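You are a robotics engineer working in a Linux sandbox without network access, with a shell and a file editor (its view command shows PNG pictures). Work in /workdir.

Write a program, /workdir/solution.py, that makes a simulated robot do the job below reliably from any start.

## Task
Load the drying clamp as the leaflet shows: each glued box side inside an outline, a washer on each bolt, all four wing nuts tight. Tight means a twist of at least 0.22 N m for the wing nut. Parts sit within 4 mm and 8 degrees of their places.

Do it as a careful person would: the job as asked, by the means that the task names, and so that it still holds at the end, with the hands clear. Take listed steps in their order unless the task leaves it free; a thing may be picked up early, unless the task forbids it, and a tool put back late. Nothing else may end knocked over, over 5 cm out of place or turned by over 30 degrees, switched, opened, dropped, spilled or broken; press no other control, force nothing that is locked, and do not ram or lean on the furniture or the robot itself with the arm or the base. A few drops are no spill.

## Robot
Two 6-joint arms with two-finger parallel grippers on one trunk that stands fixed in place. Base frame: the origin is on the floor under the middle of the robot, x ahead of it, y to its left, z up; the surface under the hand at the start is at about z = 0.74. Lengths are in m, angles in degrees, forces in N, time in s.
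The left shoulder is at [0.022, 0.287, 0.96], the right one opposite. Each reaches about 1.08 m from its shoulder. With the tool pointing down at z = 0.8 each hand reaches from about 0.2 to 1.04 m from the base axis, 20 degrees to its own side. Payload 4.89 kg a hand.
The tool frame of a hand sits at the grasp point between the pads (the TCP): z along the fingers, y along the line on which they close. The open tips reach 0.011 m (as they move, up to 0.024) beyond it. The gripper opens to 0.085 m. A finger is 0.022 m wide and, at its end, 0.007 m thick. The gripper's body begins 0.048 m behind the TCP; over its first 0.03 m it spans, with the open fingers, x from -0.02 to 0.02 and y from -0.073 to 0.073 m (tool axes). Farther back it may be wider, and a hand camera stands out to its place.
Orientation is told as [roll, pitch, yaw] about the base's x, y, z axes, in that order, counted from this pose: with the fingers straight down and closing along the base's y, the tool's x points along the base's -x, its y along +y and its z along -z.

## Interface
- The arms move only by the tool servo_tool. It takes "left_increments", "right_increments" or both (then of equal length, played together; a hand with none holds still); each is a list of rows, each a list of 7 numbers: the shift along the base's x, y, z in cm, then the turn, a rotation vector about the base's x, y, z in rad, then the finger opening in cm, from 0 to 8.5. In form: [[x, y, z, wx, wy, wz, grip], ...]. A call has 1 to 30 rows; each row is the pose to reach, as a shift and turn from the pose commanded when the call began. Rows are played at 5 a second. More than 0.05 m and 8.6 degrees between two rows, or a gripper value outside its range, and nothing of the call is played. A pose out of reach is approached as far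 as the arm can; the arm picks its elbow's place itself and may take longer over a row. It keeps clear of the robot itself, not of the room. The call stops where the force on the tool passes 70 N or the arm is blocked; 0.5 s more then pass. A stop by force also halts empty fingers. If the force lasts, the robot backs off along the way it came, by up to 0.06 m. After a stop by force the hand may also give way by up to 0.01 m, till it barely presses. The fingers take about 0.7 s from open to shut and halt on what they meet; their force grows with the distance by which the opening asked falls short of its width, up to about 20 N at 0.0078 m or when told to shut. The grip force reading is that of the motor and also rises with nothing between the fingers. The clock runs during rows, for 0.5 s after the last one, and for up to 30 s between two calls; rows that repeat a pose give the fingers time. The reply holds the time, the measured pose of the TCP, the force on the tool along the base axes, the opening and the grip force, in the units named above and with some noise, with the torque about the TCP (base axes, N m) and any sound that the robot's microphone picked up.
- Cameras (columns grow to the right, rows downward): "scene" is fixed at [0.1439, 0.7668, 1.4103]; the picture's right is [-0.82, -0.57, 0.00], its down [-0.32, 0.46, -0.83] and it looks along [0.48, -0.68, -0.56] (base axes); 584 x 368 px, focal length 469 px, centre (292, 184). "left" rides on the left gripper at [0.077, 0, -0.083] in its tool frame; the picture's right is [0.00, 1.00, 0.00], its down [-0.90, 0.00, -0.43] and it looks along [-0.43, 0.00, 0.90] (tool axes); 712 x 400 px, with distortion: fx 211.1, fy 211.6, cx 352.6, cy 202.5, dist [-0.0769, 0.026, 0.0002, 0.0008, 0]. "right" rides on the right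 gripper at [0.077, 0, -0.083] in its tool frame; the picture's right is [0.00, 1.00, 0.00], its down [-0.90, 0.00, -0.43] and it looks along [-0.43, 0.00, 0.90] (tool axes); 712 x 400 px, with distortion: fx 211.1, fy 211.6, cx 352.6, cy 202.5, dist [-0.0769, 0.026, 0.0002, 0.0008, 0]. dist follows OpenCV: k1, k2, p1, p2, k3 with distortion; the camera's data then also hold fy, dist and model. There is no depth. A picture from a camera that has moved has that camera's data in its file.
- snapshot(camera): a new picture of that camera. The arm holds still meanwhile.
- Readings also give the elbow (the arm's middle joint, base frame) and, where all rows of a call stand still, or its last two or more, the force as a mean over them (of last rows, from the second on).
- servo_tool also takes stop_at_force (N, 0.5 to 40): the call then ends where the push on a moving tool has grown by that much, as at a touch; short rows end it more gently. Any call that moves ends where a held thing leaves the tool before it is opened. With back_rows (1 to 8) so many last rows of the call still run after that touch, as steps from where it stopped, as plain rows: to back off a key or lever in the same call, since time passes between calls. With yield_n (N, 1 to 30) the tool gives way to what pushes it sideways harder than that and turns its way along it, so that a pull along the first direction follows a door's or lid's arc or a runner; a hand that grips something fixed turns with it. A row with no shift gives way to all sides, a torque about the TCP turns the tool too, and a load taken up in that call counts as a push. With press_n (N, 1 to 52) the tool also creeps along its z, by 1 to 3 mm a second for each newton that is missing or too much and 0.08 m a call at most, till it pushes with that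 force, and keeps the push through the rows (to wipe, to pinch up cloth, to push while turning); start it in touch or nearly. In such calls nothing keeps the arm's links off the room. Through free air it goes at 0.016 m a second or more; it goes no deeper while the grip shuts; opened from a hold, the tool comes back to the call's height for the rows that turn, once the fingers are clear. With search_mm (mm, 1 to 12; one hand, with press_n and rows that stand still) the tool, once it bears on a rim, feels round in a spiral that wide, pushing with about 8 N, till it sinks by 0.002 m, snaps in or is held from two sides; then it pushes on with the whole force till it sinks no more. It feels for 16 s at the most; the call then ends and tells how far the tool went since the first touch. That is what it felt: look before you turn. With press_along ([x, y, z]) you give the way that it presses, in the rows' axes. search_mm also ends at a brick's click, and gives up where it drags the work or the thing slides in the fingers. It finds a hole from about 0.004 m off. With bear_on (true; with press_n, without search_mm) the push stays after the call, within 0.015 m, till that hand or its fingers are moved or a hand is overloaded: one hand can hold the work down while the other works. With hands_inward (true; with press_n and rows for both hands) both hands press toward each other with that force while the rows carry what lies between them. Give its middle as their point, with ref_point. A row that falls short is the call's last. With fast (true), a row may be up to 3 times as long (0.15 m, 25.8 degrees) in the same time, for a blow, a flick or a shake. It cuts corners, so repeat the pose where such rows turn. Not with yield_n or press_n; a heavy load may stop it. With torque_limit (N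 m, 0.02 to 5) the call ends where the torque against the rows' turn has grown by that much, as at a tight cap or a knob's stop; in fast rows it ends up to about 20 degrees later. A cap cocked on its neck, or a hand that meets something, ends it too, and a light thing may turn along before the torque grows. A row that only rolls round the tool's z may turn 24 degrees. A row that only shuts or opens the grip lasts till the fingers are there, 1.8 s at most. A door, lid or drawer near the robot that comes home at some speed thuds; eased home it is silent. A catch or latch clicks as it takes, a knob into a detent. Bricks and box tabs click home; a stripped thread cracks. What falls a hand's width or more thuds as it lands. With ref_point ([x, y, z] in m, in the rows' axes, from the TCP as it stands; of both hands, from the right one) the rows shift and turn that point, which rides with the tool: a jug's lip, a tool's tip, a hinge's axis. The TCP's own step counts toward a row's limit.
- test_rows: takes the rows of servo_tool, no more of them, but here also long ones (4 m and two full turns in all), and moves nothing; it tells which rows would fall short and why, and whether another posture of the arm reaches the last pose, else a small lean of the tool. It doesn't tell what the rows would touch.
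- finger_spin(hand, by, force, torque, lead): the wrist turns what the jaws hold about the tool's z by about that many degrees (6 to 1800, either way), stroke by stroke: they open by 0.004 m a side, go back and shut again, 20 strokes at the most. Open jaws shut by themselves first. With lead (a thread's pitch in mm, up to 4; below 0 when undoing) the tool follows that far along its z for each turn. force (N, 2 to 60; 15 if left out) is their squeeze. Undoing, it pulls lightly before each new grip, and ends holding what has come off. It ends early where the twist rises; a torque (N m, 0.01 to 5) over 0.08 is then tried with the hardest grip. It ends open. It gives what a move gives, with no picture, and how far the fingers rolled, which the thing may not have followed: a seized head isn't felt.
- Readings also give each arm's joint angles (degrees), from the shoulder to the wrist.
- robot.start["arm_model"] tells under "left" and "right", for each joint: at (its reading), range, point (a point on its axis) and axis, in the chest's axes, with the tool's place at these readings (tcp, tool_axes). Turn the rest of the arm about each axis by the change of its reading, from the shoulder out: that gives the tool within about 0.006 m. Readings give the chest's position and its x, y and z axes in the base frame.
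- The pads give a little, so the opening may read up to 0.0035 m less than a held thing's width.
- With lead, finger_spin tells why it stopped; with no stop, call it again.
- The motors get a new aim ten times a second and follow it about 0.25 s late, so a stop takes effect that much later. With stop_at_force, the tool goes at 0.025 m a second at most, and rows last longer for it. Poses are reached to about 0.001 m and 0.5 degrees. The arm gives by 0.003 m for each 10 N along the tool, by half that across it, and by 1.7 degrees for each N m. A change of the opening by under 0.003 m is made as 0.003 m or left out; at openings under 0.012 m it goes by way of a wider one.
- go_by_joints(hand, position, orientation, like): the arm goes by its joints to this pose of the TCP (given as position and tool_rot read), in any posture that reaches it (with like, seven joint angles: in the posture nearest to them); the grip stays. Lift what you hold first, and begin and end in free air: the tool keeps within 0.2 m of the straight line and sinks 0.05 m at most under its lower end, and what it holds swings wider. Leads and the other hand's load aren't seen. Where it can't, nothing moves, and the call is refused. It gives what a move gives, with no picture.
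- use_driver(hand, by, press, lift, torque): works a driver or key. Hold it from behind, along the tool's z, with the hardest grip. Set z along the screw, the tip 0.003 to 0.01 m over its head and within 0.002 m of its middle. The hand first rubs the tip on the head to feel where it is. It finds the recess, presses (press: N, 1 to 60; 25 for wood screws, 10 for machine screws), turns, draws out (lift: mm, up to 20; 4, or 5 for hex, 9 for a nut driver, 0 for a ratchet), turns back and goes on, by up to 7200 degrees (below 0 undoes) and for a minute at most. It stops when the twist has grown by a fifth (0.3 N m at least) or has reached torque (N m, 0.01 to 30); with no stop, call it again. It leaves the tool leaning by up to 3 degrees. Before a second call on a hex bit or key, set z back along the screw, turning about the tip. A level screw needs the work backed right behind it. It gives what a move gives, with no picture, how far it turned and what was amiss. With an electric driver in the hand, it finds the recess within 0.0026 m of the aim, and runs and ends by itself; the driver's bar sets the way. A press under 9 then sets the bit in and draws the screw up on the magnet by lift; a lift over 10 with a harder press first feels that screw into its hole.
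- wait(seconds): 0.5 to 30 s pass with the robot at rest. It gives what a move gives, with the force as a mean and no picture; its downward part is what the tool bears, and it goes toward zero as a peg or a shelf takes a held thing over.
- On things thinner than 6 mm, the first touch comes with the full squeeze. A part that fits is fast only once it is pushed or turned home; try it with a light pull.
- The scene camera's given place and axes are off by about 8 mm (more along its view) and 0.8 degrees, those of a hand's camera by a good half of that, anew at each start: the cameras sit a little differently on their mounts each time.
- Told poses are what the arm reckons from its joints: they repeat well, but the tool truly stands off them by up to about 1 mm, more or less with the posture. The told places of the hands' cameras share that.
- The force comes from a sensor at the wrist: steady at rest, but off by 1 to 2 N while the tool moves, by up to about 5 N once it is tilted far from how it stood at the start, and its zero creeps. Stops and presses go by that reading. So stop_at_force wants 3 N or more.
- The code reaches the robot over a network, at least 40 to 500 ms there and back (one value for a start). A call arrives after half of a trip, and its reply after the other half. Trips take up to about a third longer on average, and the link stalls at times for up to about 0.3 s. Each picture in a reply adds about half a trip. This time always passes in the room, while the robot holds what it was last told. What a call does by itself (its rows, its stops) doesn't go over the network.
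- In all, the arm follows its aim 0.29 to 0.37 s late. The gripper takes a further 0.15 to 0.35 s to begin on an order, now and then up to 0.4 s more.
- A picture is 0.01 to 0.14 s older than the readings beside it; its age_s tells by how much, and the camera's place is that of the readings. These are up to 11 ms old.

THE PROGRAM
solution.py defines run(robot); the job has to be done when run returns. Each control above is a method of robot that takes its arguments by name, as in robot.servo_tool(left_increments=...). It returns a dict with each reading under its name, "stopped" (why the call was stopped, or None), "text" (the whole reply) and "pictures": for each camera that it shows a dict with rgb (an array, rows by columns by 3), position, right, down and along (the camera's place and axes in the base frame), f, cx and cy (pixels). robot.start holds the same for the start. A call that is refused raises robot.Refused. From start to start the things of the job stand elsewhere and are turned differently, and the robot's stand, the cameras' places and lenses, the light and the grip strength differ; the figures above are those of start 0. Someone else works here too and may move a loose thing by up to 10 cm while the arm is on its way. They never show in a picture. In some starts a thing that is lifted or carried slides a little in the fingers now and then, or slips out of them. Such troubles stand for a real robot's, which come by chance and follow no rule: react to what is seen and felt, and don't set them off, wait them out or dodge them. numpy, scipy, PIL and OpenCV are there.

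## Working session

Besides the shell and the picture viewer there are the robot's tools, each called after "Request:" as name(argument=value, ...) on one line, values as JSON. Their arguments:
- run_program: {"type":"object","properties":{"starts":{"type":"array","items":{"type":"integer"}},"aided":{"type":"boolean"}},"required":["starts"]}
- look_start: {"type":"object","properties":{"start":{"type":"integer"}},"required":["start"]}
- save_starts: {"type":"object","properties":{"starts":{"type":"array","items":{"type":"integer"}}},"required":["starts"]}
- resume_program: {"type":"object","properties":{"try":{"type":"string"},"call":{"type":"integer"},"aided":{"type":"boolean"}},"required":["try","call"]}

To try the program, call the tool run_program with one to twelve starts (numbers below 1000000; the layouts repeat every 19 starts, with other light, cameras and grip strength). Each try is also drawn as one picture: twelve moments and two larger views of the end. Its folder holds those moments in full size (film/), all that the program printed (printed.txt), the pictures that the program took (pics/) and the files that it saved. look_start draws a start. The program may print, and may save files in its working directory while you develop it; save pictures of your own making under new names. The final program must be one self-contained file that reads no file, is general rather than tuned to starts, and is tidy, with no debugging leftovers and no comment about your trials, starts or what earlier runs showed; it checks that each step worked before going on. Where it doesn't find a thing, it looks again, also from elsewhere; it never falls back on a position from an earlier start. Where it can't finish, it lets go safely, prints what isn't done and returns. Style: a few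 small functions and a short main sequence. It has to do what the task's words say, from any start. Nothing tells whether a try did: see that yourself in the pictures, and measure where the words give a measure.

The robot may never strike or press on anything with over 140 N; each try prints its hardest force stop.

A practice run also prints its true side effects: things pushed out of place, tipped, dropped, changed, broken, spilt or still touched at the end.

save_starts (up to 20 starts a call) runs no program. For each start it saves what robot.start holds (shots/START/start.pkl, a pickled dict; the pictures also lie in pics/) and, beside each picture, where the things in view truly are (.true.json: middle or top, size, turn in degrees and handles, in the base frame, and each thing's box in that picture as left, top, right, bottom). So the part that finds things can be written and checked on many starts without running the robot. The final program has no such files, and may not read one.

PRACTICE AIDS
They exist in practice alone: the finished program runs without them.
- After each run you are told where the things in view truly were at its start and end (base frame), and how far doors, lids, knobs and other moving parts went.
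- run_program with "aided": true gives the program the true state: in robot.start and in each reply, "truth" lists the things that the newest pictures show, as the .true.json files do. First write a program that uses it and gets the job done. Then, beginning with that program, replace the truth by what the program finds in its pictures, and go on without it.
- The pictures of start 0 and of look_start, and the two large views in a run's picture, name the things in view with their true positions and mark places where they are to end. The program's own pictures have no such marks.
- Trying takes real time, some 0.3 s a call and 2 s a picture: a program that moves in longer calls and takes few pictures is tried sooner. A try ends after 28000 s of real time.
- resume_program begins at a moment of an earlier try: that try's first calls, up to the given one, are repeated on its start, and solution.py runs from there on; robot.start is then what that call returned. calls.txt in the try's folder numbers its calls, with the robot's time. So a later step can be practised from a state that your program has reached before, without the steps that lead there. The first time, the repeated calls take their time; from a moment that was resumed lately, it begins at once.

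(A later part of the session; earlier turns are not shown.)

```bash
cd /workdir/dev; wc -l p[0-9a]_*.py; cat build.sh; cat p1_head.py p2_arm.py
```

```text
   88 p1_head.py
  165 p2_arm.py
  139 p3_shapes.py
  136 p4_view.py
   19 p5_calib.py
  177 p6_find.py
  212 p7_scene.py
  296 p8_handle.py
  224 p9_nuts.py
   89 pa_main.py
 1545 total
#!/bin/bash
# usage: build.sh [extra files appended]
cd /workdir/dev; cat p[0-9a]_*.py > core.py; cat core.py "$@" > ../solution.py; python3 -m py_compile ../solution.py
"""Load the drying clamp: three layers of box sides and cauls, battens, washers and wing nuts.

Lengths are in metres and angles in radians; a pose is a 4 x 4 matrix in the robot's base frame.
"""
from collections import namedtuple
from copy import copy
from dataclasses import dataclass
from functools import lru_cache
from itertools import product

import cv2
import numpy as np
from scipy.ndimage import gaussian_filter1d, map_coordinates, maximum_filter1d
from scipy.optimize import least_squares
from scipy.spatial.transform import Rotation

DEG = np.pi / 180
TABLE = 0.740
TRANSIT = TABLE + 0.155  # a height of the TCP at which fingers and load pass over the bolts
DOWN = np.diag([-1.0, 1.0, -1.0, 1.0])  # the tool pointing straight down
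FOREARM_BULK = 0.076  # how far the forearm's end stands out from its middle, with a margin
CAMERA_IN_TOOL = np.array([0.077, 0.0, -0.083])


class Failed(Exception):
    """The job can't go on; the message tells why."""


class Mishap(Failed):
    """A step went wrong in a way that a new look and a new try may mend."""


# ---------------------------------------------------------------- poses

def shift(x=0.0, y=0.0, z=0.0):
    pose = np.eye(4)
    pose[:3, 3] = x, y, z
    return pose


def turn(x=0.0, y=0.0, z=0.0):
    pose = np.eye(4)
    pose[:3, :3] = Rotation.from_rotvec([x, y, z]).as_matrix()
    return pose


def nudge(six):
    return shift(*six[:3]) @ turn(*six[3:])


def level(x, y, z, yaw=0.0):
    return shift(x, y, z) @ turn(z=yaw)


def carry(pose, points):
    return np.asarray(points) @ pose[:3, :3].T + pose[:3, 3]


def heading(pose):
    return np.arctan2(pose[1, 0], pose[0, 0])


def slant(pose):
    """The angle by which a frame's z is off the vertical."""
    return np.arccos(min(1.0, abs(pose[2, 2])))


def rotation_between(a, b):
    return Rotation.from_matrix(b[:3, :3] @ a[:3, :3].T).as_rotvec()


def distance(a, b):
    return np.linalg.norm(a[:2, 3] - b[:2, 3])


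def wrap(angle, period=2 * np.pi):
    return (angle + period / 2) % period - period / 2


def unit(vectors):
    return vectors / (np.linalg.norm(vectors, axis=-1, keepdims=True) + 1e-12)


def tip_reach(opening):
    """How far the finger tips stand beyond the TCP at this opening."""
    return np.sqrt(0.05715 ** 2 - (opening / 2 - 0.005) ** 2) - 0.0329


# ---------------------------------------------------------------- moving an arm

Posture = namedtuple("Posture", "stretch pan roll room")


class Arm:
    """One arm with its gripper and hand camera."""

    def __init__(self, robot, side):
        self.robot, self.side = robot, side
        self.outward = 1 if side == "left" else -1
        self.mount = np.eye(4)  # the camera's true pose in its told frame
        self.clamp = None  # the clamp base's pose as this arm reckons it
        self.wall = np.inf  # how far out on this arm's side a wall stands
        self.held = None  # the part in the fingers, posed in the tool's frame
        self.taken_at = None  # the tool's pose when it took that part
        self.read(robot.start)
        self.aim = self.pose.copy()
        self.opening = min(self.width, 0.085)

    def read(self, reply):
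        angles = reply[self.side + "_tool_rot"]
        self.pose = shift(*reply[self.side + "_position"])
        self.pose[:3, :3] = Rotation.from_euler("xyz", angles, degrees=True).as_matrix() @ DOWN[:3, :3]
        self.width = reply[self.side + "_width"]
        self.force = np.array(reply[self.side + "_ft_force"])
        self.torque = np.array(reply[self.side + "_ft_torque"])
        return reply

    def posture(self, pose):
        """With the tool at this pose: the arm's stretch, its pan and last joint's angles, its room from the wall."""
        wrist = pose[:3, 3] - 0.242 * pose[:3, 2] - [0.06, 0.42 * self.outward, 0.96]
        pan = np.arctan2(wrist[1], wrist[0]) + self.outward * np.arcsin(min(1, 0.133 / np.hypot(*wrist[:2])))
        ahead, across = np.array([np.cos(pan), np.sin(pan), 0]), np.array([-np.sin(pan), np.cos(pan), 0])
        link = unit(np.cross(pose[:3, 2], across))
        wrist = wrist - 0.1 * link
        roll = np.arctan2(-link @ pose[:3, 1], -link @ pose[:3, 0])
        room = self.wall - 0.42 - self.outward * (wrist @ ahead) * ahead[1] - FOREARM_BULK
        return Posture(np.hypot(wrist @ ahead, wrist[2]), pan, roll, room)

    def reaches(self, pose):
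        stretch, _, roll, room = self.posture(pose)
        return stretch < 0.81 and abs(roll) < 172 * DEG and room > 0

    def lean_and_yaw(self, pose):
        """An orientation as a lean and a yaw, the yaw counted as the wrist's range has it."""
        axis = np.cross([0, 0, -1], pose[:3, 2])
        lean = unit(axis) * np.arctan2(np.linalg.norm(axis), -pose[2, 2])
        _, pan, roll, _ = self.posture(pose)
        yaw = heading(turn(*-lean) @ pose @ DOWN)
        return np.r_[lean[:2], pan + roll + wrap(yaw - pan - roll)]

    def play(self, poses, **options):
        """Sends poses as rows; returns why the call was stopped, or None."""
        rows = [[*(100 * (pose[:3, 3] - self.aim[:3, 3])), *rotation_between(self.aim, pose), 100 * self.opening]
                for pose in poses]
        try:
            reply = self.read(self.robot.servo_tool(**{self.side + "_increments": np.array(rows).tolist()}, **options))
        except self.robot.Refused as refusal:
            raise Mishap(f"a move of the {self.side} arm was refused: {refusal}") from refusal
        self.aim = poses[-1].copy()
        astray = (np.linalg.norm(self.pose[:3, 3] - self.aim[:3, 3]) > 0.0015
                  or np.linalg.norm(rotation_between(self.pose, self.aim)) > 0.5 * DEG)
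        if astray or reply["stopped"] or "press_n" in options or "yield_n" in options:
            self.aim = self.pose.copy()
        return reply["stopped"]

    def go(self, goal, step=0.04, hold=0, **options):
        """Moves in a straight line; returns why it was stopped, or None."""
        start = np.r_[self.aim[:3, 3], self.lean_and_yaw(self.aim)]
        way = np.r_[goal[:3, 3], self.lean_and_yaw(goal)] - start
        swing = np.linalg.norm(way[3:5]) + abs(way[5])
        count = int(max(np.linalg.norm(way[:3]) / step, swing / (8 * DEG))) + 1
        path = [start + way * k / count for k in range(1, count + 1)]
        path = [shift(*s[:3]) @ turn(s[3], s[4]) @ turn(z=s[5]) @ DOWN for s in path] + [goal] * hold
        for first in range(0, len(path), 21):
            stopped = self.play(path[first:first + 21], **options)
            if stopped:
                return stopped
        return None

    def move(self, goal, step=0.04, hold=0):
        """Moves through free air."""
        stopped = self.go(goal, step, hold)
        if stopped:
            raise Mishap(f"the {self.side} arm was stopped: {stopped}")

    def raised(self, pose):
        """The pose at the transit height or over it, drawn in toward the shoulder as far as the reach asks."""
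        pose, pan = shift(z=max(0, TRANSIT - pose[2, 3])) @ pose, self.posture(pose).pan
        while self.posture(pose).stretch > 0.81 and pose[0, 3] > 0.5:
            pose = shift(-0.002 * np.cos(pan), -0.002 * np.sin(pan)) @ pose
        return pose

    def rise(self):
        """Goes up to the transit height, straight up as far as the arm reaches."""
        lifts = np.arange(TRANSIT - self.aim[2, 3], 0.003, -0.005)
        straight = [lift for lift in lifts if self.posture(shift(z=lift) @ self.aim).stretch < 0.812]
        if straight:
            self.move(shift(z=straight[0]) @ self.aim, 0.016)
        if len(straight) < len(lifts):
            self.move(self.raised(self.aim))

    def travel(self, goal):
        """Goes up, and across to above the goal."""
        self.rise()
        self.move(self.raised(goal), hold=1)

    def park(self):
        self.travel(level(0.4, 0.42 * self.outward, 1.0) @ DOWN)

    def settle(self, goal):
        """Goes to a pose, and makes up for it where the readings show that it fell short."""
        self.move(goal, 0.015, hold=1)
        trace('settle', 0, distance(self.pose, goal) * 1e3, np.linalg.norm(rotation_between(self.pose, goal)) / DEG)
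        if distance(self.pose, goal) > 0.0007:
            self.aim = self.pose.copy()
            self.play([goal] * 2)

    def grip(self, opening):
        self.opening = opening
        self.play([self.aim] * 4)

    def holds(self):
        """Whether the opening is that of the part taken."""
        return self.held is not None and abs(self.width - self.held.kind.width) < min(0.004, 0.6 * self.held.kind.width)

    def lowest(self):
        """The height of the finger tips or, where that is lower, of the underside of what they hold."""
        tips = carry(self.pose, gripper_shape(round(1000 * self.width)).hull)[:, 2].min()
        return min(tips, (self.pose @ self.held.pose)[2, 3])

    def feel(self, goal, force=3.0, step=0.004):
        """Moves slowly until the goal or a touch; returns whether it touched."""
        stopped = self.go(goal, step, stop_at_force=force)
        if self.held and not self.holds():
            raise Mishap(f"the {self.held.kind.name} slipped out of the fingers")
        return stopped is not None

    def look(self):
        picture = self.robot.snapshot(camera=self.side)["pictures"][self.side]
        return View(picture, self.mount, self.pose, self.width, self.held)

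    def within_reach(self, pose, pivot):
        """The pose, kept off the wall and swung back toward the shoulder about a point as far as the reach asks."""
        while self.posture(pose).room < 0.005:
            pose = shift(y=-0.005 * self.outward) @ pose
        pan = self.posture(pose).pan
        for angle in np.arange(0, 50, 2) * DEG:
            swung = shift(*pivot) @ turn(angle * np.sin(pan), -angle * np.cos(pan)) @ shift(*-pivot) @ pose
            swung[2, 3] = max(swung[2, 3], pose[2, 3])
            if self.posture(swung).stretch < 0.8:
                break
        roll = self.posture(swung).roll
        return swung @ turn(z=roll - np.clip(roll, -168 * DEG, 168 * DEG))

    def look_at(self, point, yaw, height):
        """A picture with the point clear of the fingers; to see past a load, from higher up and farther back."""
        slope, height = (0.11, height + 0.1) if self.held else (-0.16, height)
        ahead = CAMERA_IN_TOOL[0] + slope * (height - CAMERA_IN_TOOL[2] - point[2])
        self.rise()
        self.move(self.within_reach(level(*point[:2], height, yaw) @ shift(ahead) @ DOWN, np.array(point)), hold=2)
        return self.look()
```

```bash
cd /workdir/dev; cat p7_scene.py
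```

```text
# ---------------------------------------------------------------- keeping track of the table

ANY_NUT = (NUT, LYING_NUT)
PARTS_LIST = {(CAUL,): 3, (BATTEN,): 2, (SIDE,): 6, (WASHER,): 4, ANY_NUT: 4}
SURVEY_SPOTS = [(-0.24, 0.30), (-0.15, 0.16), (-0.06, 0.34), (0.03, 0.18), (0.12, 0.32)]  # from the clamp, outward
ON_TABLE = np.array([0.002, 0.002, 1e-5, 1e-5, 1e-5, 0.02])  # how far the clamp's pose may be off
TABLE_AS_SEEN = TABLE + np.arange(-0.016, 0.017, 0.008)  # the heights at which a camera may show it before it is measured
CALIBRATION_VIEWS = [(-135, 0.05), (-45, -0.05), (45, 0.05), (135, -0.05)]  # yaw, and how far the base is off centre


class Job:
    """The two arms and what is known of the things on the table."""

    def __init__(self, robot):
        self.arms = [Arm(robot, "left"), Arm(robot, "right")]
        self.leaflet, self.boards, self.loose = None, [], []
        self.stack = []  # the parts loaded so far, posed in the base's frame
        self.nuts = {}  # likewise the nuts that are known to be on their bolts, by the bolt's number
        self.twists = {}  # of the nuts that have been found tight since any nut was last turned on
        self.misses = []  # the tool's poses at which a pick has failed
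        self.surveys = 0
        self.busy, self.wanted = self.arms[0], None  # the arm at work, and the kinds of part it went for last

    def take_turn(self, arm):
        """Gets the other arm out of the way."""
        for other in self.arms:
            if other is not arm and (other.pose[0, 3] > 0.41 or other.pose[1, 3] * other.outward < 0.4):
                other.park()
        self.busy = arm
        return arm

    def nearer_arm(self, point):
        return self.arms[int(point[1] < self.arms[0].clamp[1, 3] - 0.03)]

    def table(self, arm):
        """The table's height as the arm's camera sees it."""
        return arm.clamp[2, 3] - BASE_HEIGHT

    def move_clamp(self, arm, pose):
        """Takes the clamp's pose as this arm has seen it, and passes the change on to the other arm."""
        change = pose @ np.linalg.inv(arm.clamp)
        for each in [each for each in self.arms if distance(each.clamp, arm.clamp) < 0.007]:
            each.clamp = change @ each.clamp

    def loaded(self):
        return self.stack + list(self.nuts.values())

    def lacks(self, kinds):
        """Whether a part of these kinds is not accounted for."""
        return sum(part.kind in kinds for part in self.loose + self.loaded()) < PARTS_LIST[kinds]

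    def clamp_kind(self):
        """The base with all that is loaded on it, as one thing."""
        prisms = [prism.moved(part.pose) for part in self.loaded() for prism in part.kind.shape.prisms]
        return Kind(BASE.name, Shape(BASE_SHAPE.prisms + prisms, 0.007), 0.33, 60, 0.002)

    def obstacles(self, arm):
        loaded = [Part(part.kind, arm.clamp @ part.pose) for part in self.loaded()]
        return [self.leaflet, Part(BASE, arm.clamp)] + self.boards + self.loose + loaded


def find_clamp(job, arm):
    """The clamp's rough pose, from high above."""
    kind = job.clamp_kind()
    for x, y in ((0.72, -0.03), (0.60, 0.08), (0.82, -0.12), (0.82, 0.10), (0.58, -0.15)):
        view = arm.look_at([x, y, TABLE], 0, 1.0)
        found = detect([kind], [view], (x - 0.2, y - 0.25), (x + 0.2, y + 0.25), TABLE_AS_SEEN)
        if found:
            return found[0].pose
    raise Mishap("the clamp's base was not found")


def circle_clamp(arm, pose):
    """Pictures of the clamp from four sides."""
    pan = arm.posture(level(*pose[:3, 3]) @ DOWN).pan
    return [arm.look_at(carry(level(*pose[:3, 3], pan + yaw * DEG), [0, aside, 0]), pan + yaw * DEG, TRANSIT)
            for yaw, aside in CALIBRATION_VIEWS]


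def touch_base(arm, pose):
    """The height of the base's top, felt with shut fingers."""
    pan = arm.posture(level(*pose[:3, 3]) @ DOWN).pan
    tool = level(*pose[:2, 3], TABLE + BASE_HEIGHT + tip_reach(0), pan + wrap(heading(pose) - pan, np.pi / 2)) @ DOWN
    arm.opening = 0.0
    arm.travel(tool)
    touched = arm.feel(shift(z=0.008) @ tool, 6) or arm.feel(shift(z=-0.008) @ tool, step=0.002)
    top = arm.pose[2, 3] - tip_reach(0)
    arm.rise()
    arm.opening = 0.085
    if not touched or top > TABLE + BASE_HEIGHT + 0.007:
        raise Mishap("the clamp's base was not felt where it was seen")
    return top


def calibrate(job, arm):
    """Measures the base and, by it, how the arm's camera sits on its mount."""
    rough = find_clamp(job, job.take_turn(arm))
    views, guesses = [], []
    for view in circle_clamp(arm, rough):
        found = detect([BASE], [view], rough[:2, 3] - 0.13, rough[:2, 3] + 0.13, TABLE_AS_SEEN)
        if found:
            views.append(view)
            guesses.append(found[0].pose)
    if len(views) < 3:
        raise Mishap("the clamp's base was not seen from enough sides")
    top = touch_base(arm, fit_mount(views, guesses, TABLE + BASE_HEIGHT)[1])
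    mount, base = fit_mount(views, guesses, top)
    for view in views:
        view.camera = view.told @ mount
    if fit_shape(BASE_SHAPE, base, views, ON_TABLE / 4).support < 0.45:
        raise Mishap("the pictures of the clamp's base disagree")
    other = job.arms[0].clamp
    arm.mount, arm.clamp = mount, base @ turn(z=np.pi * (other is not None and other[:3, 0] @ base[:3, 0] < 0))
    note('calibrated', arm.side, six(departure(np.eye(4), mount)), arm.clamp[:3, 3], heading(arm.clamp) / DEG, len(views))


def relocate_clamp(job, arm):
    """Measures the clamp anew after it has been moved."""
    rough = find_clamp(job, arm)
    rough = level(*rough[:2, 3], arm.clamp[2, 3], heading(arm.clamp) + wrap(heading(rough) - heading(arm.clamp), np.pi))
    fit = fit_shape(job.clamp_kind().shape, rough, circle_clamp(arm, rough), 2 * ON_TABLE)
    note('relocated', fit.support, six(departure(arm.clamp, fit.pose)))
    if fit.support < 0.33:
        raise Mishap("the clamp was not seen clearly")
    job.move_clamp(arm, fit.pose)


def clamp_has_moved(job, arm, view, tolerance=0.0018):
    """Whether a picture shows the clamp elsewhere than it was; if so, it is measured anew. A small creep is followed."""
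    fit = fit_shape(job.clamp_kind().shape, arm.clamp, [view], ON_TABLE)
    note('clamp', fit.support, fit.in_view, six(departure(arm.clamp, fit.pose))[:2], six(departure(arm.clamp, fit.pose))[5])
    change = np.linalg.norm(carry(fit.pose, BASE_SHAPE.points) - carry(arm.clamp, BASE_SHAPE.points), axis=1).max()
    moved = (fit.in_view > 0.08 and fit.support < 0.25) or change * fit.in_view > tolerance
    if moved:
        relocate_clamp(job, arm)
    elif not arm.held and fit.in_view > 0.5 and fit.support > 0.35:
        job.move_clamp(arm, fit.pose)
    return moved


def rail_direction(washer, views):
    """The washer's pose, turned so that the fingers close across the rail under it."""
    poses = [washer @ turn(z=angle) for angle in np.arange(0, 180, 7.5) * DEG]
    return max(poses, key=lambda pose: sum(Probe(view, RAIL_SHAPE, pose, 2).peaks()[1].sum() for view in views))


def pale_begins(views, start, end, across):
    """The point on the way from start to end at which the table gives way to something pale."""
    points, tones = np.linspace(start, end, 80), []
    for point in points:
        colours = [view.colour(np.linspace(point - across, point + across, 40)) for view in views]
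        tones.append(np.median([colour.min() for colour in colours if colour is not None] or tones[-1:] or 0))
    return points[gaussian_filter1d(tones, 1.5, order=1).argmax()]


def survey(job, arm, sorts=tuple(PARTS_LIST), heights=(0, 0.006)):
    """Looks over an arm's half of the table for these sorts of part; each time from slightly other spots."""
    job.take_turn(arm).opening = 0.085
    job.surveys += 1
    aside = 0.04 * np.array([np.cos(2.4 * job.surveys), np.sin(2.4 * job.surveys), 0])
    centre, table = arm.clamp[:3, 3] - [0, 0, BASE_HEIGHT], job.table(arm)
    views = [arm.look_at(centre + aside + [x, y * arm.outward, 0], 0, TRANSIT + 0.02) for x, y in SURVEY_SPOTS]
    if job.leaflet is None:
        job.leaflet = Part(LEAFLET, shift(*pale_begins(views, centre + [0.06, 0, 0], centre + [0.3, 0, 0], [0, 0.1, 0])))
    if arm.side == "right" and arm.wall == np.inf:
        arm.wall = -pale_begins(views, centre - [0, 0.44, 0], centre - [0, 0.76, 0], [0.25, 0, 0])[1]
        note('wall', arm.wall, job.leaflet.pose[:3, 3])
    for view in views:
        view.screens.append((LEAFLET_SHAPE, job.leaflet.pose))
    low, high = np.sort(centre[:2] + np.array([[-0.38, -0.08], [0.30, 0.58]]) * [1, arm.outward], 0)
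    if not any(job.nearer_arm(board.middle()) is arm for board in job.boards):
        boards = detect([BOARD], views, low, high, [table], [Part(BASE, arm.clamp)])
        job.boards += [board for board in boards if np.min([board.middle()[:2] - low, high - board.middle()[:2]]) > 0.1][:1]
    for kinds in sorts:
        job.loose = [part for part in job.loose if part.kind not in kinds or job.nearer_arm(part.middle()) is not arm]
        taken = job.loose + [Part(BASE, arm.clamp), job.leaflet]
        for part in detect(kinds, views, low, high, table + np.array(heights), taken):
            if part.kind is WASHER:
                part.pose = rail_direction(part.pose, views)
            job.loose.append(part)
            note('found', part.kind.name, part.pose[:3, 3], round(heading(part.pose) / DEG), round(slant(part.pose) / DEG), part.support, part.kind is LYING_NUT)


def look_on_clamp(job, arm, kinds):
    """Looks for a part that has come to lie on the clamp, or to lean against it, without being counted as loaded."""
    views, centre = circle_clamp(job.take_turn(arm), arm.clamp), arm.clamp[:2, 3]
    floors = [-BASE_HEIGHT] + sorted({0.0} | {round(part.top(), 3) for part in job.stack})[-3:]
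    for heights, tilts in ((floors + [BOLT_LENGTH], ()), (floors, (12, 24, 36, 48))):
        found = detect(kinds, views, centre - 0.19, centre + 0.19, arm.clamp[2, 3] + np.array(heights), job.loose, tilts)
        for part in found:
            middle = carry(np.linalg.inv(arm.clamp), part.middle())
            known = [other.middle() for other in job.stack if other.kind is part.kind]
            if kinds is ANY_NUT:
                known = [[*bolt, middle[2]] for bolt in BOLTS]
            note('on clamp', part.kind.name, middle * 1e3, slant(part.pose) / DEG, part.support, len(tilts))
            clear = part.support > part.kind.support + 0.1 * bool(tilts) and not job.leaflet.covers(part.middle())
            if clear and all(np.linalg.norm(middle - point) > 0.009 for point in known):
                job.loose.append(part)
                return


def look_for_missing(job):
    """Finds the parts that an arm went for last, looking farther afield as long as one is missing."""
    arm, other = sorted(job.arms, key=lambda arm: arm is not job.busy)
    heights = np.arange(0, 0.025, 0.006)  # it may lie on other parts now
    survey(job, arm, [job.wanted], heights)
    if job.lacks(job.wanted):
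        look_on_clamp(job, arm, job.wanted)
    if job.lacks(job.wanted):
        survey(job, other, [job.wanted], heights)
```

```bash
cd /workdir/dev; cat p8_handle.py
```

```text
# ---------------------------------------------------------------- picking up and putting down

HOVER = 0.010  # a held part's height over the bolts' tips while it is looked at
FINGER_ROOM = 0.004  # beside a part, as the open fingers come down
SHOVE = 0.025  # how far the fingers push a part that is hemmed in
IN_HAND = np.array([0.0004, 0.002, 0.0012, 0.05, 0.015, 0.015])  # how far a held part may be off, in its own axes
WASHER_IN_HAND = np.array([0.0004, 0.001, 0.0003, 0.08, 0.015, 1e-4])
ALIKE = np.array([0.004, 0.004, 0.003, 0.15, 0.15, 0.15])  # grips that differ by less than this fare alike
SPIRAL = [0.0005 * np.sqrt(k) * np.array([np.cos(2.4 * k), np.sin(2.4 * k)]) for k in range(14)]


def clearance(tool, opening, obstacles):
    """How much room the gripper has at a pose, beyond the margin that each obstacle asks for."""
    gripper = gripper_shape(round(1000 * opening))
    points = carry(tool, gripper.hull)
    room = points[:, 2].min() - TABLE - 0.0005
    for part in obstacles:
        shape, to_part = part.kind.shape, np.linalg.inv(part.pose)
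        if distance(part.pose, tool) < 0.15 + abs(shape.points).max() + 0.2 * np.sin(slant(tool)):
            gap = min(shape.gap(carry(to_part, points)).min(),
                      gripper.gap(carry(np.linalg.inv(to_part @ tool), shape.hull)).min())
            room = min(room, gap - (0.001 if part.kind is BOARD else 0.002))
    return room


def grips(part):
    """Ways to hold a part, the handiest first: their cost, the tool's pose in the part's frame, and a lean to it."""
    kind, ways = part.kind, []
    yaws, lifts = (range(-180, 180, 15), (0,)) if kind is WASHER else ((90, -90), (0, 1.5, 3))
    for yaw, along, pitch, roll, lift in product(yaws, kind.shifts, kind.pitches, kind.rolls, lifts):
        tips = shift(0, along / 1000, kind.tips + lift / 1000) @ turn(z=yaw * DEG) @ turn(y=pitch * DEG) @ DOWN
        back = shift(z=-tip_reach(kind.width))
        if kind is LYING_NUT:
            wing_tips = carry(np.linalg.inv(tips @ turn(x=roll * DEG)), WING_TIPS)
            if wing_tips[:, 2].max() > -0.002 or abs(wing_tips[:, 0]).max() > 0.007:  # not well between the pads
                continue
        cost = abs(along) / 2 + abs(pitch) / 2 + 2 * abs(roll) + 3 * lift + abs(abs(yaw) - 90) / 2
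        cost += 8 * (kind is LYING_NUT and (yaw < 0 or pitch > 5))  # held so, it can't be stood up in one go
        ways.append((cost, tips @ back, np.linalg.inv(back) @ turn(x=roll * DEG) @ back))
    return sorted(ways, key=lambda way: way[0])


def reachable(arm, tool, rise):
    return arm.reaches(tool) and arm.reaches(shift(z=rise) @ tool)


def choose_place(job, arm, held, places, room=-0.001):
    """Of places in the base's frame, the one to which the arm can bring a part held so with least turn, or None."""
    tools = [(arm.clamp @ place, arm.clamp @ place @ np.linalg.inv(held.pose)) for place in places]
    for place, tool in sorted(tools, key=lambda entry: abs(arm.posture(entry[1]).roll)):
        over_bolts = arm.clamp[2, 3] + BOLT_LENGTH + HOVER - place[2, 3]
        if reachable(arm, tool, over_bolts) and clearance(tool, held.kind.width + 0.008, job.obstacles(arm)) > room:
            return place
    return None


def plan_grasp(job, arm, part, fits):
    """The cheapest grip with room round it whose hold fits what is to come: its cost, the grip and its lean."""
    others, opening, best = job.obstacles(arm), part.kind.width + 2 * FINGER_ROOM, None
    least = -0.001 if part.kind is LYING_NUT else -0.003
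    for cost, grip, lean in grips(part):
        tool = part.pose @ grip @ lean
        if best and cost >= best[0]:
            break
        if reachable(arm, tool, 0.03):
            room = min(clearance(tool, opening, others),
                       part.kind.shape.gap(carry(grip @ lean, gripper_shape(round(1000 * opening)).hull)).min() - 0.001)
            cost += 10000 * max(0, -room) + abs(arm.posture(tool).roll)
            cost += 12 * sum(np.exp(-np.sum((departure(miss, tool) / ALIKE) ** 2)) for miss in job.misses)
            if room > least and (not best or cost < best[0]) and fits(Part(part.kind, np.linalg.inv(grip))):
                best = cost, grip, lean
    return best


def misses_at(job, part):
    return sum(distance(part.pose, miss) < 0.03 for miss in job.misses)


def forget_misses(job, part):
    job.misses = [miss for miss in job.misses if distance(part.pose, miss) > 0.03]


def fetch(job, kinds, fits, arms=None):
    """Picks up the best part of these kinds whose hold fits, strays on the clamp first; returns the arm, or None."""
    plans, job.wanted = [], ANY_NUT if NUT in kinds else kinds
    for part in [part for part in job.loose if part.kind in kinds and misses_at(job, part) < 2]:
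        job.loose.remove(part)  # it is not in its own way
        for arm in arms or sorted(job.arms, key=lambda arm: arm is not job.nearer_arm(part.middle())):
            plan = plan_grasp(job, arm, part, lambda held: fits(arm, held))
            if plan:
                doubt = 400 * max(0, part.kind.support + 0.1 - part.support)
                stray = Part(BASE, arm.clamp).covers(part.middle())
                plans.append((plan[0] + doubt + 30 * misses_at(job, part) - 100 * stray, arm, part, *plan[1:]))
                break
        job.loose.append(part)
    if not plans:
        return None
    _, arm, part, grip, lean = min(plans, key=lambda plan: plan[0])
    note('plan', arm.side, part.kind.name, part.pose[:3, 3], [round(float(p[0]), 1) for p in plans], round(slant(grip) / DEG))
    job.loose.remove(part)
    job.misses.append(part.pose @ grip @ lean)
    pick(job.take_turn(arm), part, grip, lean)
    forget_misses(job, part)
    arm.rise()
    return arm


def close_in(arm, part, tool, opening):
    """Brings the fingers to a pose just over a part, and the part's pose up to date from two pictures."""
    arm.opening = 0.085
    views = [arm.look_at(part.middle(), heading(tool @ DOWN), TRANSIT)]
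    arm.opening = opening
    arm.travel(tool)
    if arm.feel(tool, 6):
        raise Mishap(f"something is in the way over a {part.kind.name}")
    arm.play([arm.aim] * 2)
    views.append(arm.look())
    fit = fit_shape(part.kind.shape, part.pose, views, part.kind.spread())
    note('confirm', part.kind.name, fit.support, fit.latest, fit.in_view, six(departure(part.pose, fit.pose)), fit.pose[2, 3])
    if min(fit.support, fit.latest + 0.03) < part.kind.support - 0.1 or not looks_right(Part(part.kind, fit.pose), views):
        raise Mishap(f"a {part.kind.name} is not where it was")
    part.pose = fit.pose if slant(fit.pose) > 2.5 * DEG else level(*fit.pose[:3, 3], heading(fit.pose))


def pick(arm, part, grip, lean):
    kind, closing = part.kind, (part.pose @ grip)[:3, 1]
    up = unit([0, 0, 1] - closing[2] * closing)  # along the faces to be held
    close_in(arm, part, shift(*0.03 * up) @ part.pose @ grip @ lean, kind.width + 2 * FINGER_ROOM)
    tool = part.pose @ grip @ lean
    arm.settle(shift(*0.02 * up) @ tool)
    if arm.feel(shift(*-kind.sink * up) @ tool, step=0.003) and kind is not WASHER:
        arm.move(shift(*0.001 * up) @ arm.aim, hold=1)
    short = (arm.pose - tool)[:3, 3] @ up
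    if short > 0.0045:
        note('short', short * 1e3, arm.force, arm.torque)
        raise Mishap(f"the fingers met something beside a {kind.name}")
    arm.grip(max(0.0, kind.width - 0.012))
    note('picked', kind.name, 'short', short * 1e3, 'width', arm.width * 1e3, arm.force)
    arm.held, arm.taken_at = Part(kind, np.linalg.inv(shift(z=short) @ grip)), arm.aim
    if not arm.holds():
        raise Mishap(f"the fingers missed a {kind.name}")


def plan_shove(job, arm, part):
    """Where shut fingers set in, and the step by which they push a part to where it has most room; or None."""
    kind, others, plans = part.kind, job.obstacles(arm), []
    points = carry(part.pose, kind.shape.hull)
    floor = points[:, 2].min()
    grip = level(*part.middle()[:2], floor + 0.003 + tip_reach(kind.width), heading(part.pose) + np.pi / 2) @ DOWN
    for yaw, flip in product(heading(grip) + np.arange(0, 360, 15) * DEG, (0, np.pi)):
        way = level(*part.middle()[:2], floor + tip_reach(0), yaw)
        behind, step = ((points - way[:3, 3]) @ way[:3, 1]).min() - 0.011, SHOVE * way[:3, 1]
        moved = points[points[:, 2] > floor + 0.003] + step
        if min(other.kind.shape.gap(carry(np.linalg.inv(other.pose), moved)).min() for other in others) < 0.001:
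            continue
        for height in np.arange(0.003, 0.0095, 0.001):
            tool = way @ level(0, behind, height, flip) @ DOWN
            if reachable(arm, tool, 0.03) and all(clearance(shift(*k * step) @ tool, 0, others) > 0 for k in (0, 0.5, 1)):
                room = [clearance(shift(*0.8 * step) @ grip @ turn(z=angle), kind.width + 2 * FINGER_ROOM, others)
                        for angle in (-0.5, 0, 0.5)]
                plans.append((sum(room) + 0.002 * abs(way[:3, 1] @ grip[:3, 1]) - 0.2 * height, tool, step))
                break
    return max(plans, key=lambda plan: plan[0])[1:] if plans else None


def shove(job, kinds):
    """Pushes a part that can't be picked up a little way clear of what hems it in; it then has to be found anew."""
    parts = sorted([part for part in job.loose if part.kind in kinds], key=lambda part: -part.support)
    for part in [part for part in parts if misses_at(job, part) >= 2] or parts:
        arm = job.nearer_arm(part.middle())
        job.loose.remove(part)
        forget_misses(job, part)
        plan = plan_shove(job, arm, part)
        if plan:
            tool, step = plan
            close_in(job.take_turn(arm), part, shift(z=0.03) @ tool, 0.0)
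            if arm.feel(tool, step=0.003):
                arm.move(shift(z=0.001) @ arm.aim, hold=1)
            stopped = arm.feel(shift(*step) @ arm.aim, 6, 0.003)
            note('shoved', part.pose[:3, 3], step * 1e3, (tool[2, 3] - tip_reach(0) - TABLE) * 1e3, (arm.pose - tool)[:3, 3] * 1e3, stopped, arm.force)
            arm.move(shift(*-0.1 * step) @ arm.aim, hold=1)
            return arm.rise()


def measure_hold(arm):
    """Looks how the part lies in the fingers, in which it may have slid; returns the picture."""
    view, kind, expected = arm.look(), arm.held.kind, arm.pose @ arm.held.pose
    if kind is NUT:  # the fingers hide most of it, and it is felt onto its bolt
        return view
    view.screens = []
    starts = [(0, IN_HAND), (0.003, IN_HAND), (0.006, IN_HAND), (0.002, IN_HAND * [1, 3, 3, 4, 2, 2])]
    if kind is WASHER:  # too small to show how far off it is; and it has no room to slide
        starts = [(0, WASHER_IN_HAND)]
    fits = [fit_shape(kind.shape, shift(z=-sag) @ expected, [view], spread) for sag, spread in starts]
    fit = max(fits, key=lambda fit: fit.support + 0.03 * (fit is fits[0]))
    note('hold', kind.name, [round(float(f.support), 2) for f in fits], fit.in_view, six(departure(expected, fit.pose)), arm.width * 1e3)
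    if fit.support < kind.support - 0.1:
        raise Mishap(f"the {kind.name} is not seen in the fingers")
    view.screens = [(kind.shape, fit.pose)]
    if kind is WASHER:  # it tilts freely between the pads, and the bolt levels it
        fit.pose = shift(*(fit.pose - expected)[:3, 3]) @ expected
    arm.held = Part(kind, np.linalg.inv(arm.pose) @ fit.pose)
    return view


def let_go(arm, room=0.008):
    arm.held = None
    arm.grip(min(0.085, max(arm.opening, arm.width + room)))
    arm.rise()


def set_down(arm, tool):
    """Lowers the held part until it rests, about where the tool has this pose."""
    arm.travel(tool)
    if not arm.feel(shift(z=0.008) @ tool, 6):
        arm.feel(shift(z=-0.005) @ tool, step=0.002)


def tool_for(arm, place, z, aside=(0, 0)):
    """The tool's pose that holds the part over a place, at a height."""
    return shift(*aside, z - place[2, 3]) @ place @ np.linalg.inv(arm.held.pose)


def hover(job, arm, places):
    """Holds the part just over the bolts above one of its places (in the base's frame); returns that place."""
    for _ in range(4):
        place = choose_place(job, arm, arm.held, places, -0.003)
        if place is None:
            raise Mishap(f"the {arm.held.kind.name} can't be brought to its place as it is held")
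        over = tool_for(arm, place, arm.clamp[2, 3] + BOLT_LENGTH + HOVER)
        if distance(arm.pose, over) > 0.01:
            arm.travel(over)
            if arm.feel(over, 6):
                raise Mishap("something is in the way over the clamp")
        arm.settle(over)
        if not clamp_has_moved(job, arm, measure_hold(arm), 0.0035 if arm.held.kind is NUT else 0.0018):
            if choose_place(job, arm, arm.held, [np.linalg.inv(arm.clamp) @ place], -0.003) is not None:
                return place
    raise Mishap("the clamp doesn't stay put")


def slip_over_bolts(arm, place):
    """Feels the part's holes over the bolts' tips."""
    tips = arm.clamp[2, 3] + BOLT_LENGTH
    for aside in SPIRAL:
        arm.settle(tool_for(arm, place, tips + 0.003, aside))
        if not arm.feel(tool_for(arm, place, tips - 0.006, aside), step=0.002):
            note('over', aside * 1e3, arm.force)
            return aside
        note('rim', aside * 1e3, ((arm.pose @ arm.held.pose)[2, 3] - tips) * 1e3, arm.force, arm.torque)
    raise Mishap(f"the {arm.held.kind.name} doesn't go over the bolts")


def lower_into(arm, place):
    """Lowers the held part from over the bolts till it rests; it may have slid in the fingers on the way."""
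    kind = arm.held.kind
    aside = (0, 0) if kind is SIDE else slip_over_bolts(arm, place)
    if not arm.feel(tool_for(arm, place, place[2, 3] + 0.006, aside), 7):
        arm.feel(tool_for(arm, place, place[2, 3] - 0.004, aside), step=0.002)
    note('put', kind.name, (arm.lowest() - place[2, 3]) * 1e3, arm.force)
    if arm.lowest() > place[2, 3] + 0.003:
        measure_hold(arm)
    if arm.lowest() > place[2, 3] + 0.004:
        raise Mishap(f"the {kind.name} doesn't go down to its place")


def count_as_loaded(job, arm, part, places):
    """Adds a part to the stack if it lies at one of the places; returns whether it does."""
    for place in places:
        off = departure(arm.clamp @ place, part.pose)
        if np.hypot(*off[:2]) < 0.003 and abs(off[2]) < 0.004 and np.linalg.norm(off[3:]) < 6 * DEG:
            job.stack.append(Part(part.kind, place @ nudge(off * [0.5, 0.5, 0, 0, 0, 0.5])))
            return True
    return False


def load(job, kind, places):
    """Brings a part of this kind to one of its places, and looks that it lies there."""
    for part in job.loose:
        if part.kind is kind and count_as_loaded(job, job.busy, part, places):
            return job.loose.remove(part)
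    arm = fetch(job, (kind,), lambda arm, held: choose_place(job, arm, held, places) is not None)
    if arm is None:
        shove(job, (kind,))
        raise Mishap(f"no {kind.name} was found that can be picked up")
    place = hover(job, arm, places)
    lower_into(arm, place)
    let_go(arm)
    arm.grip(0.085)
    views = [arm.look(), arm.look_at(place[:3, 3], heading(arm.pose @ DOWN), TRANSIT)]
    fit = fit_shape(kind.shape, place, views, kind.spread() / 2)
    note('lies', kind.name, fit.support, fit.in_view, six(departure(place, fit.pose)))
    if fit.support < kind.support - 0.1 or not count_as_loaded(job, arm, Part(kind, fit.pose), places):
        raise Mishap(f"the {kind.name} doesn't lie at its place")
```

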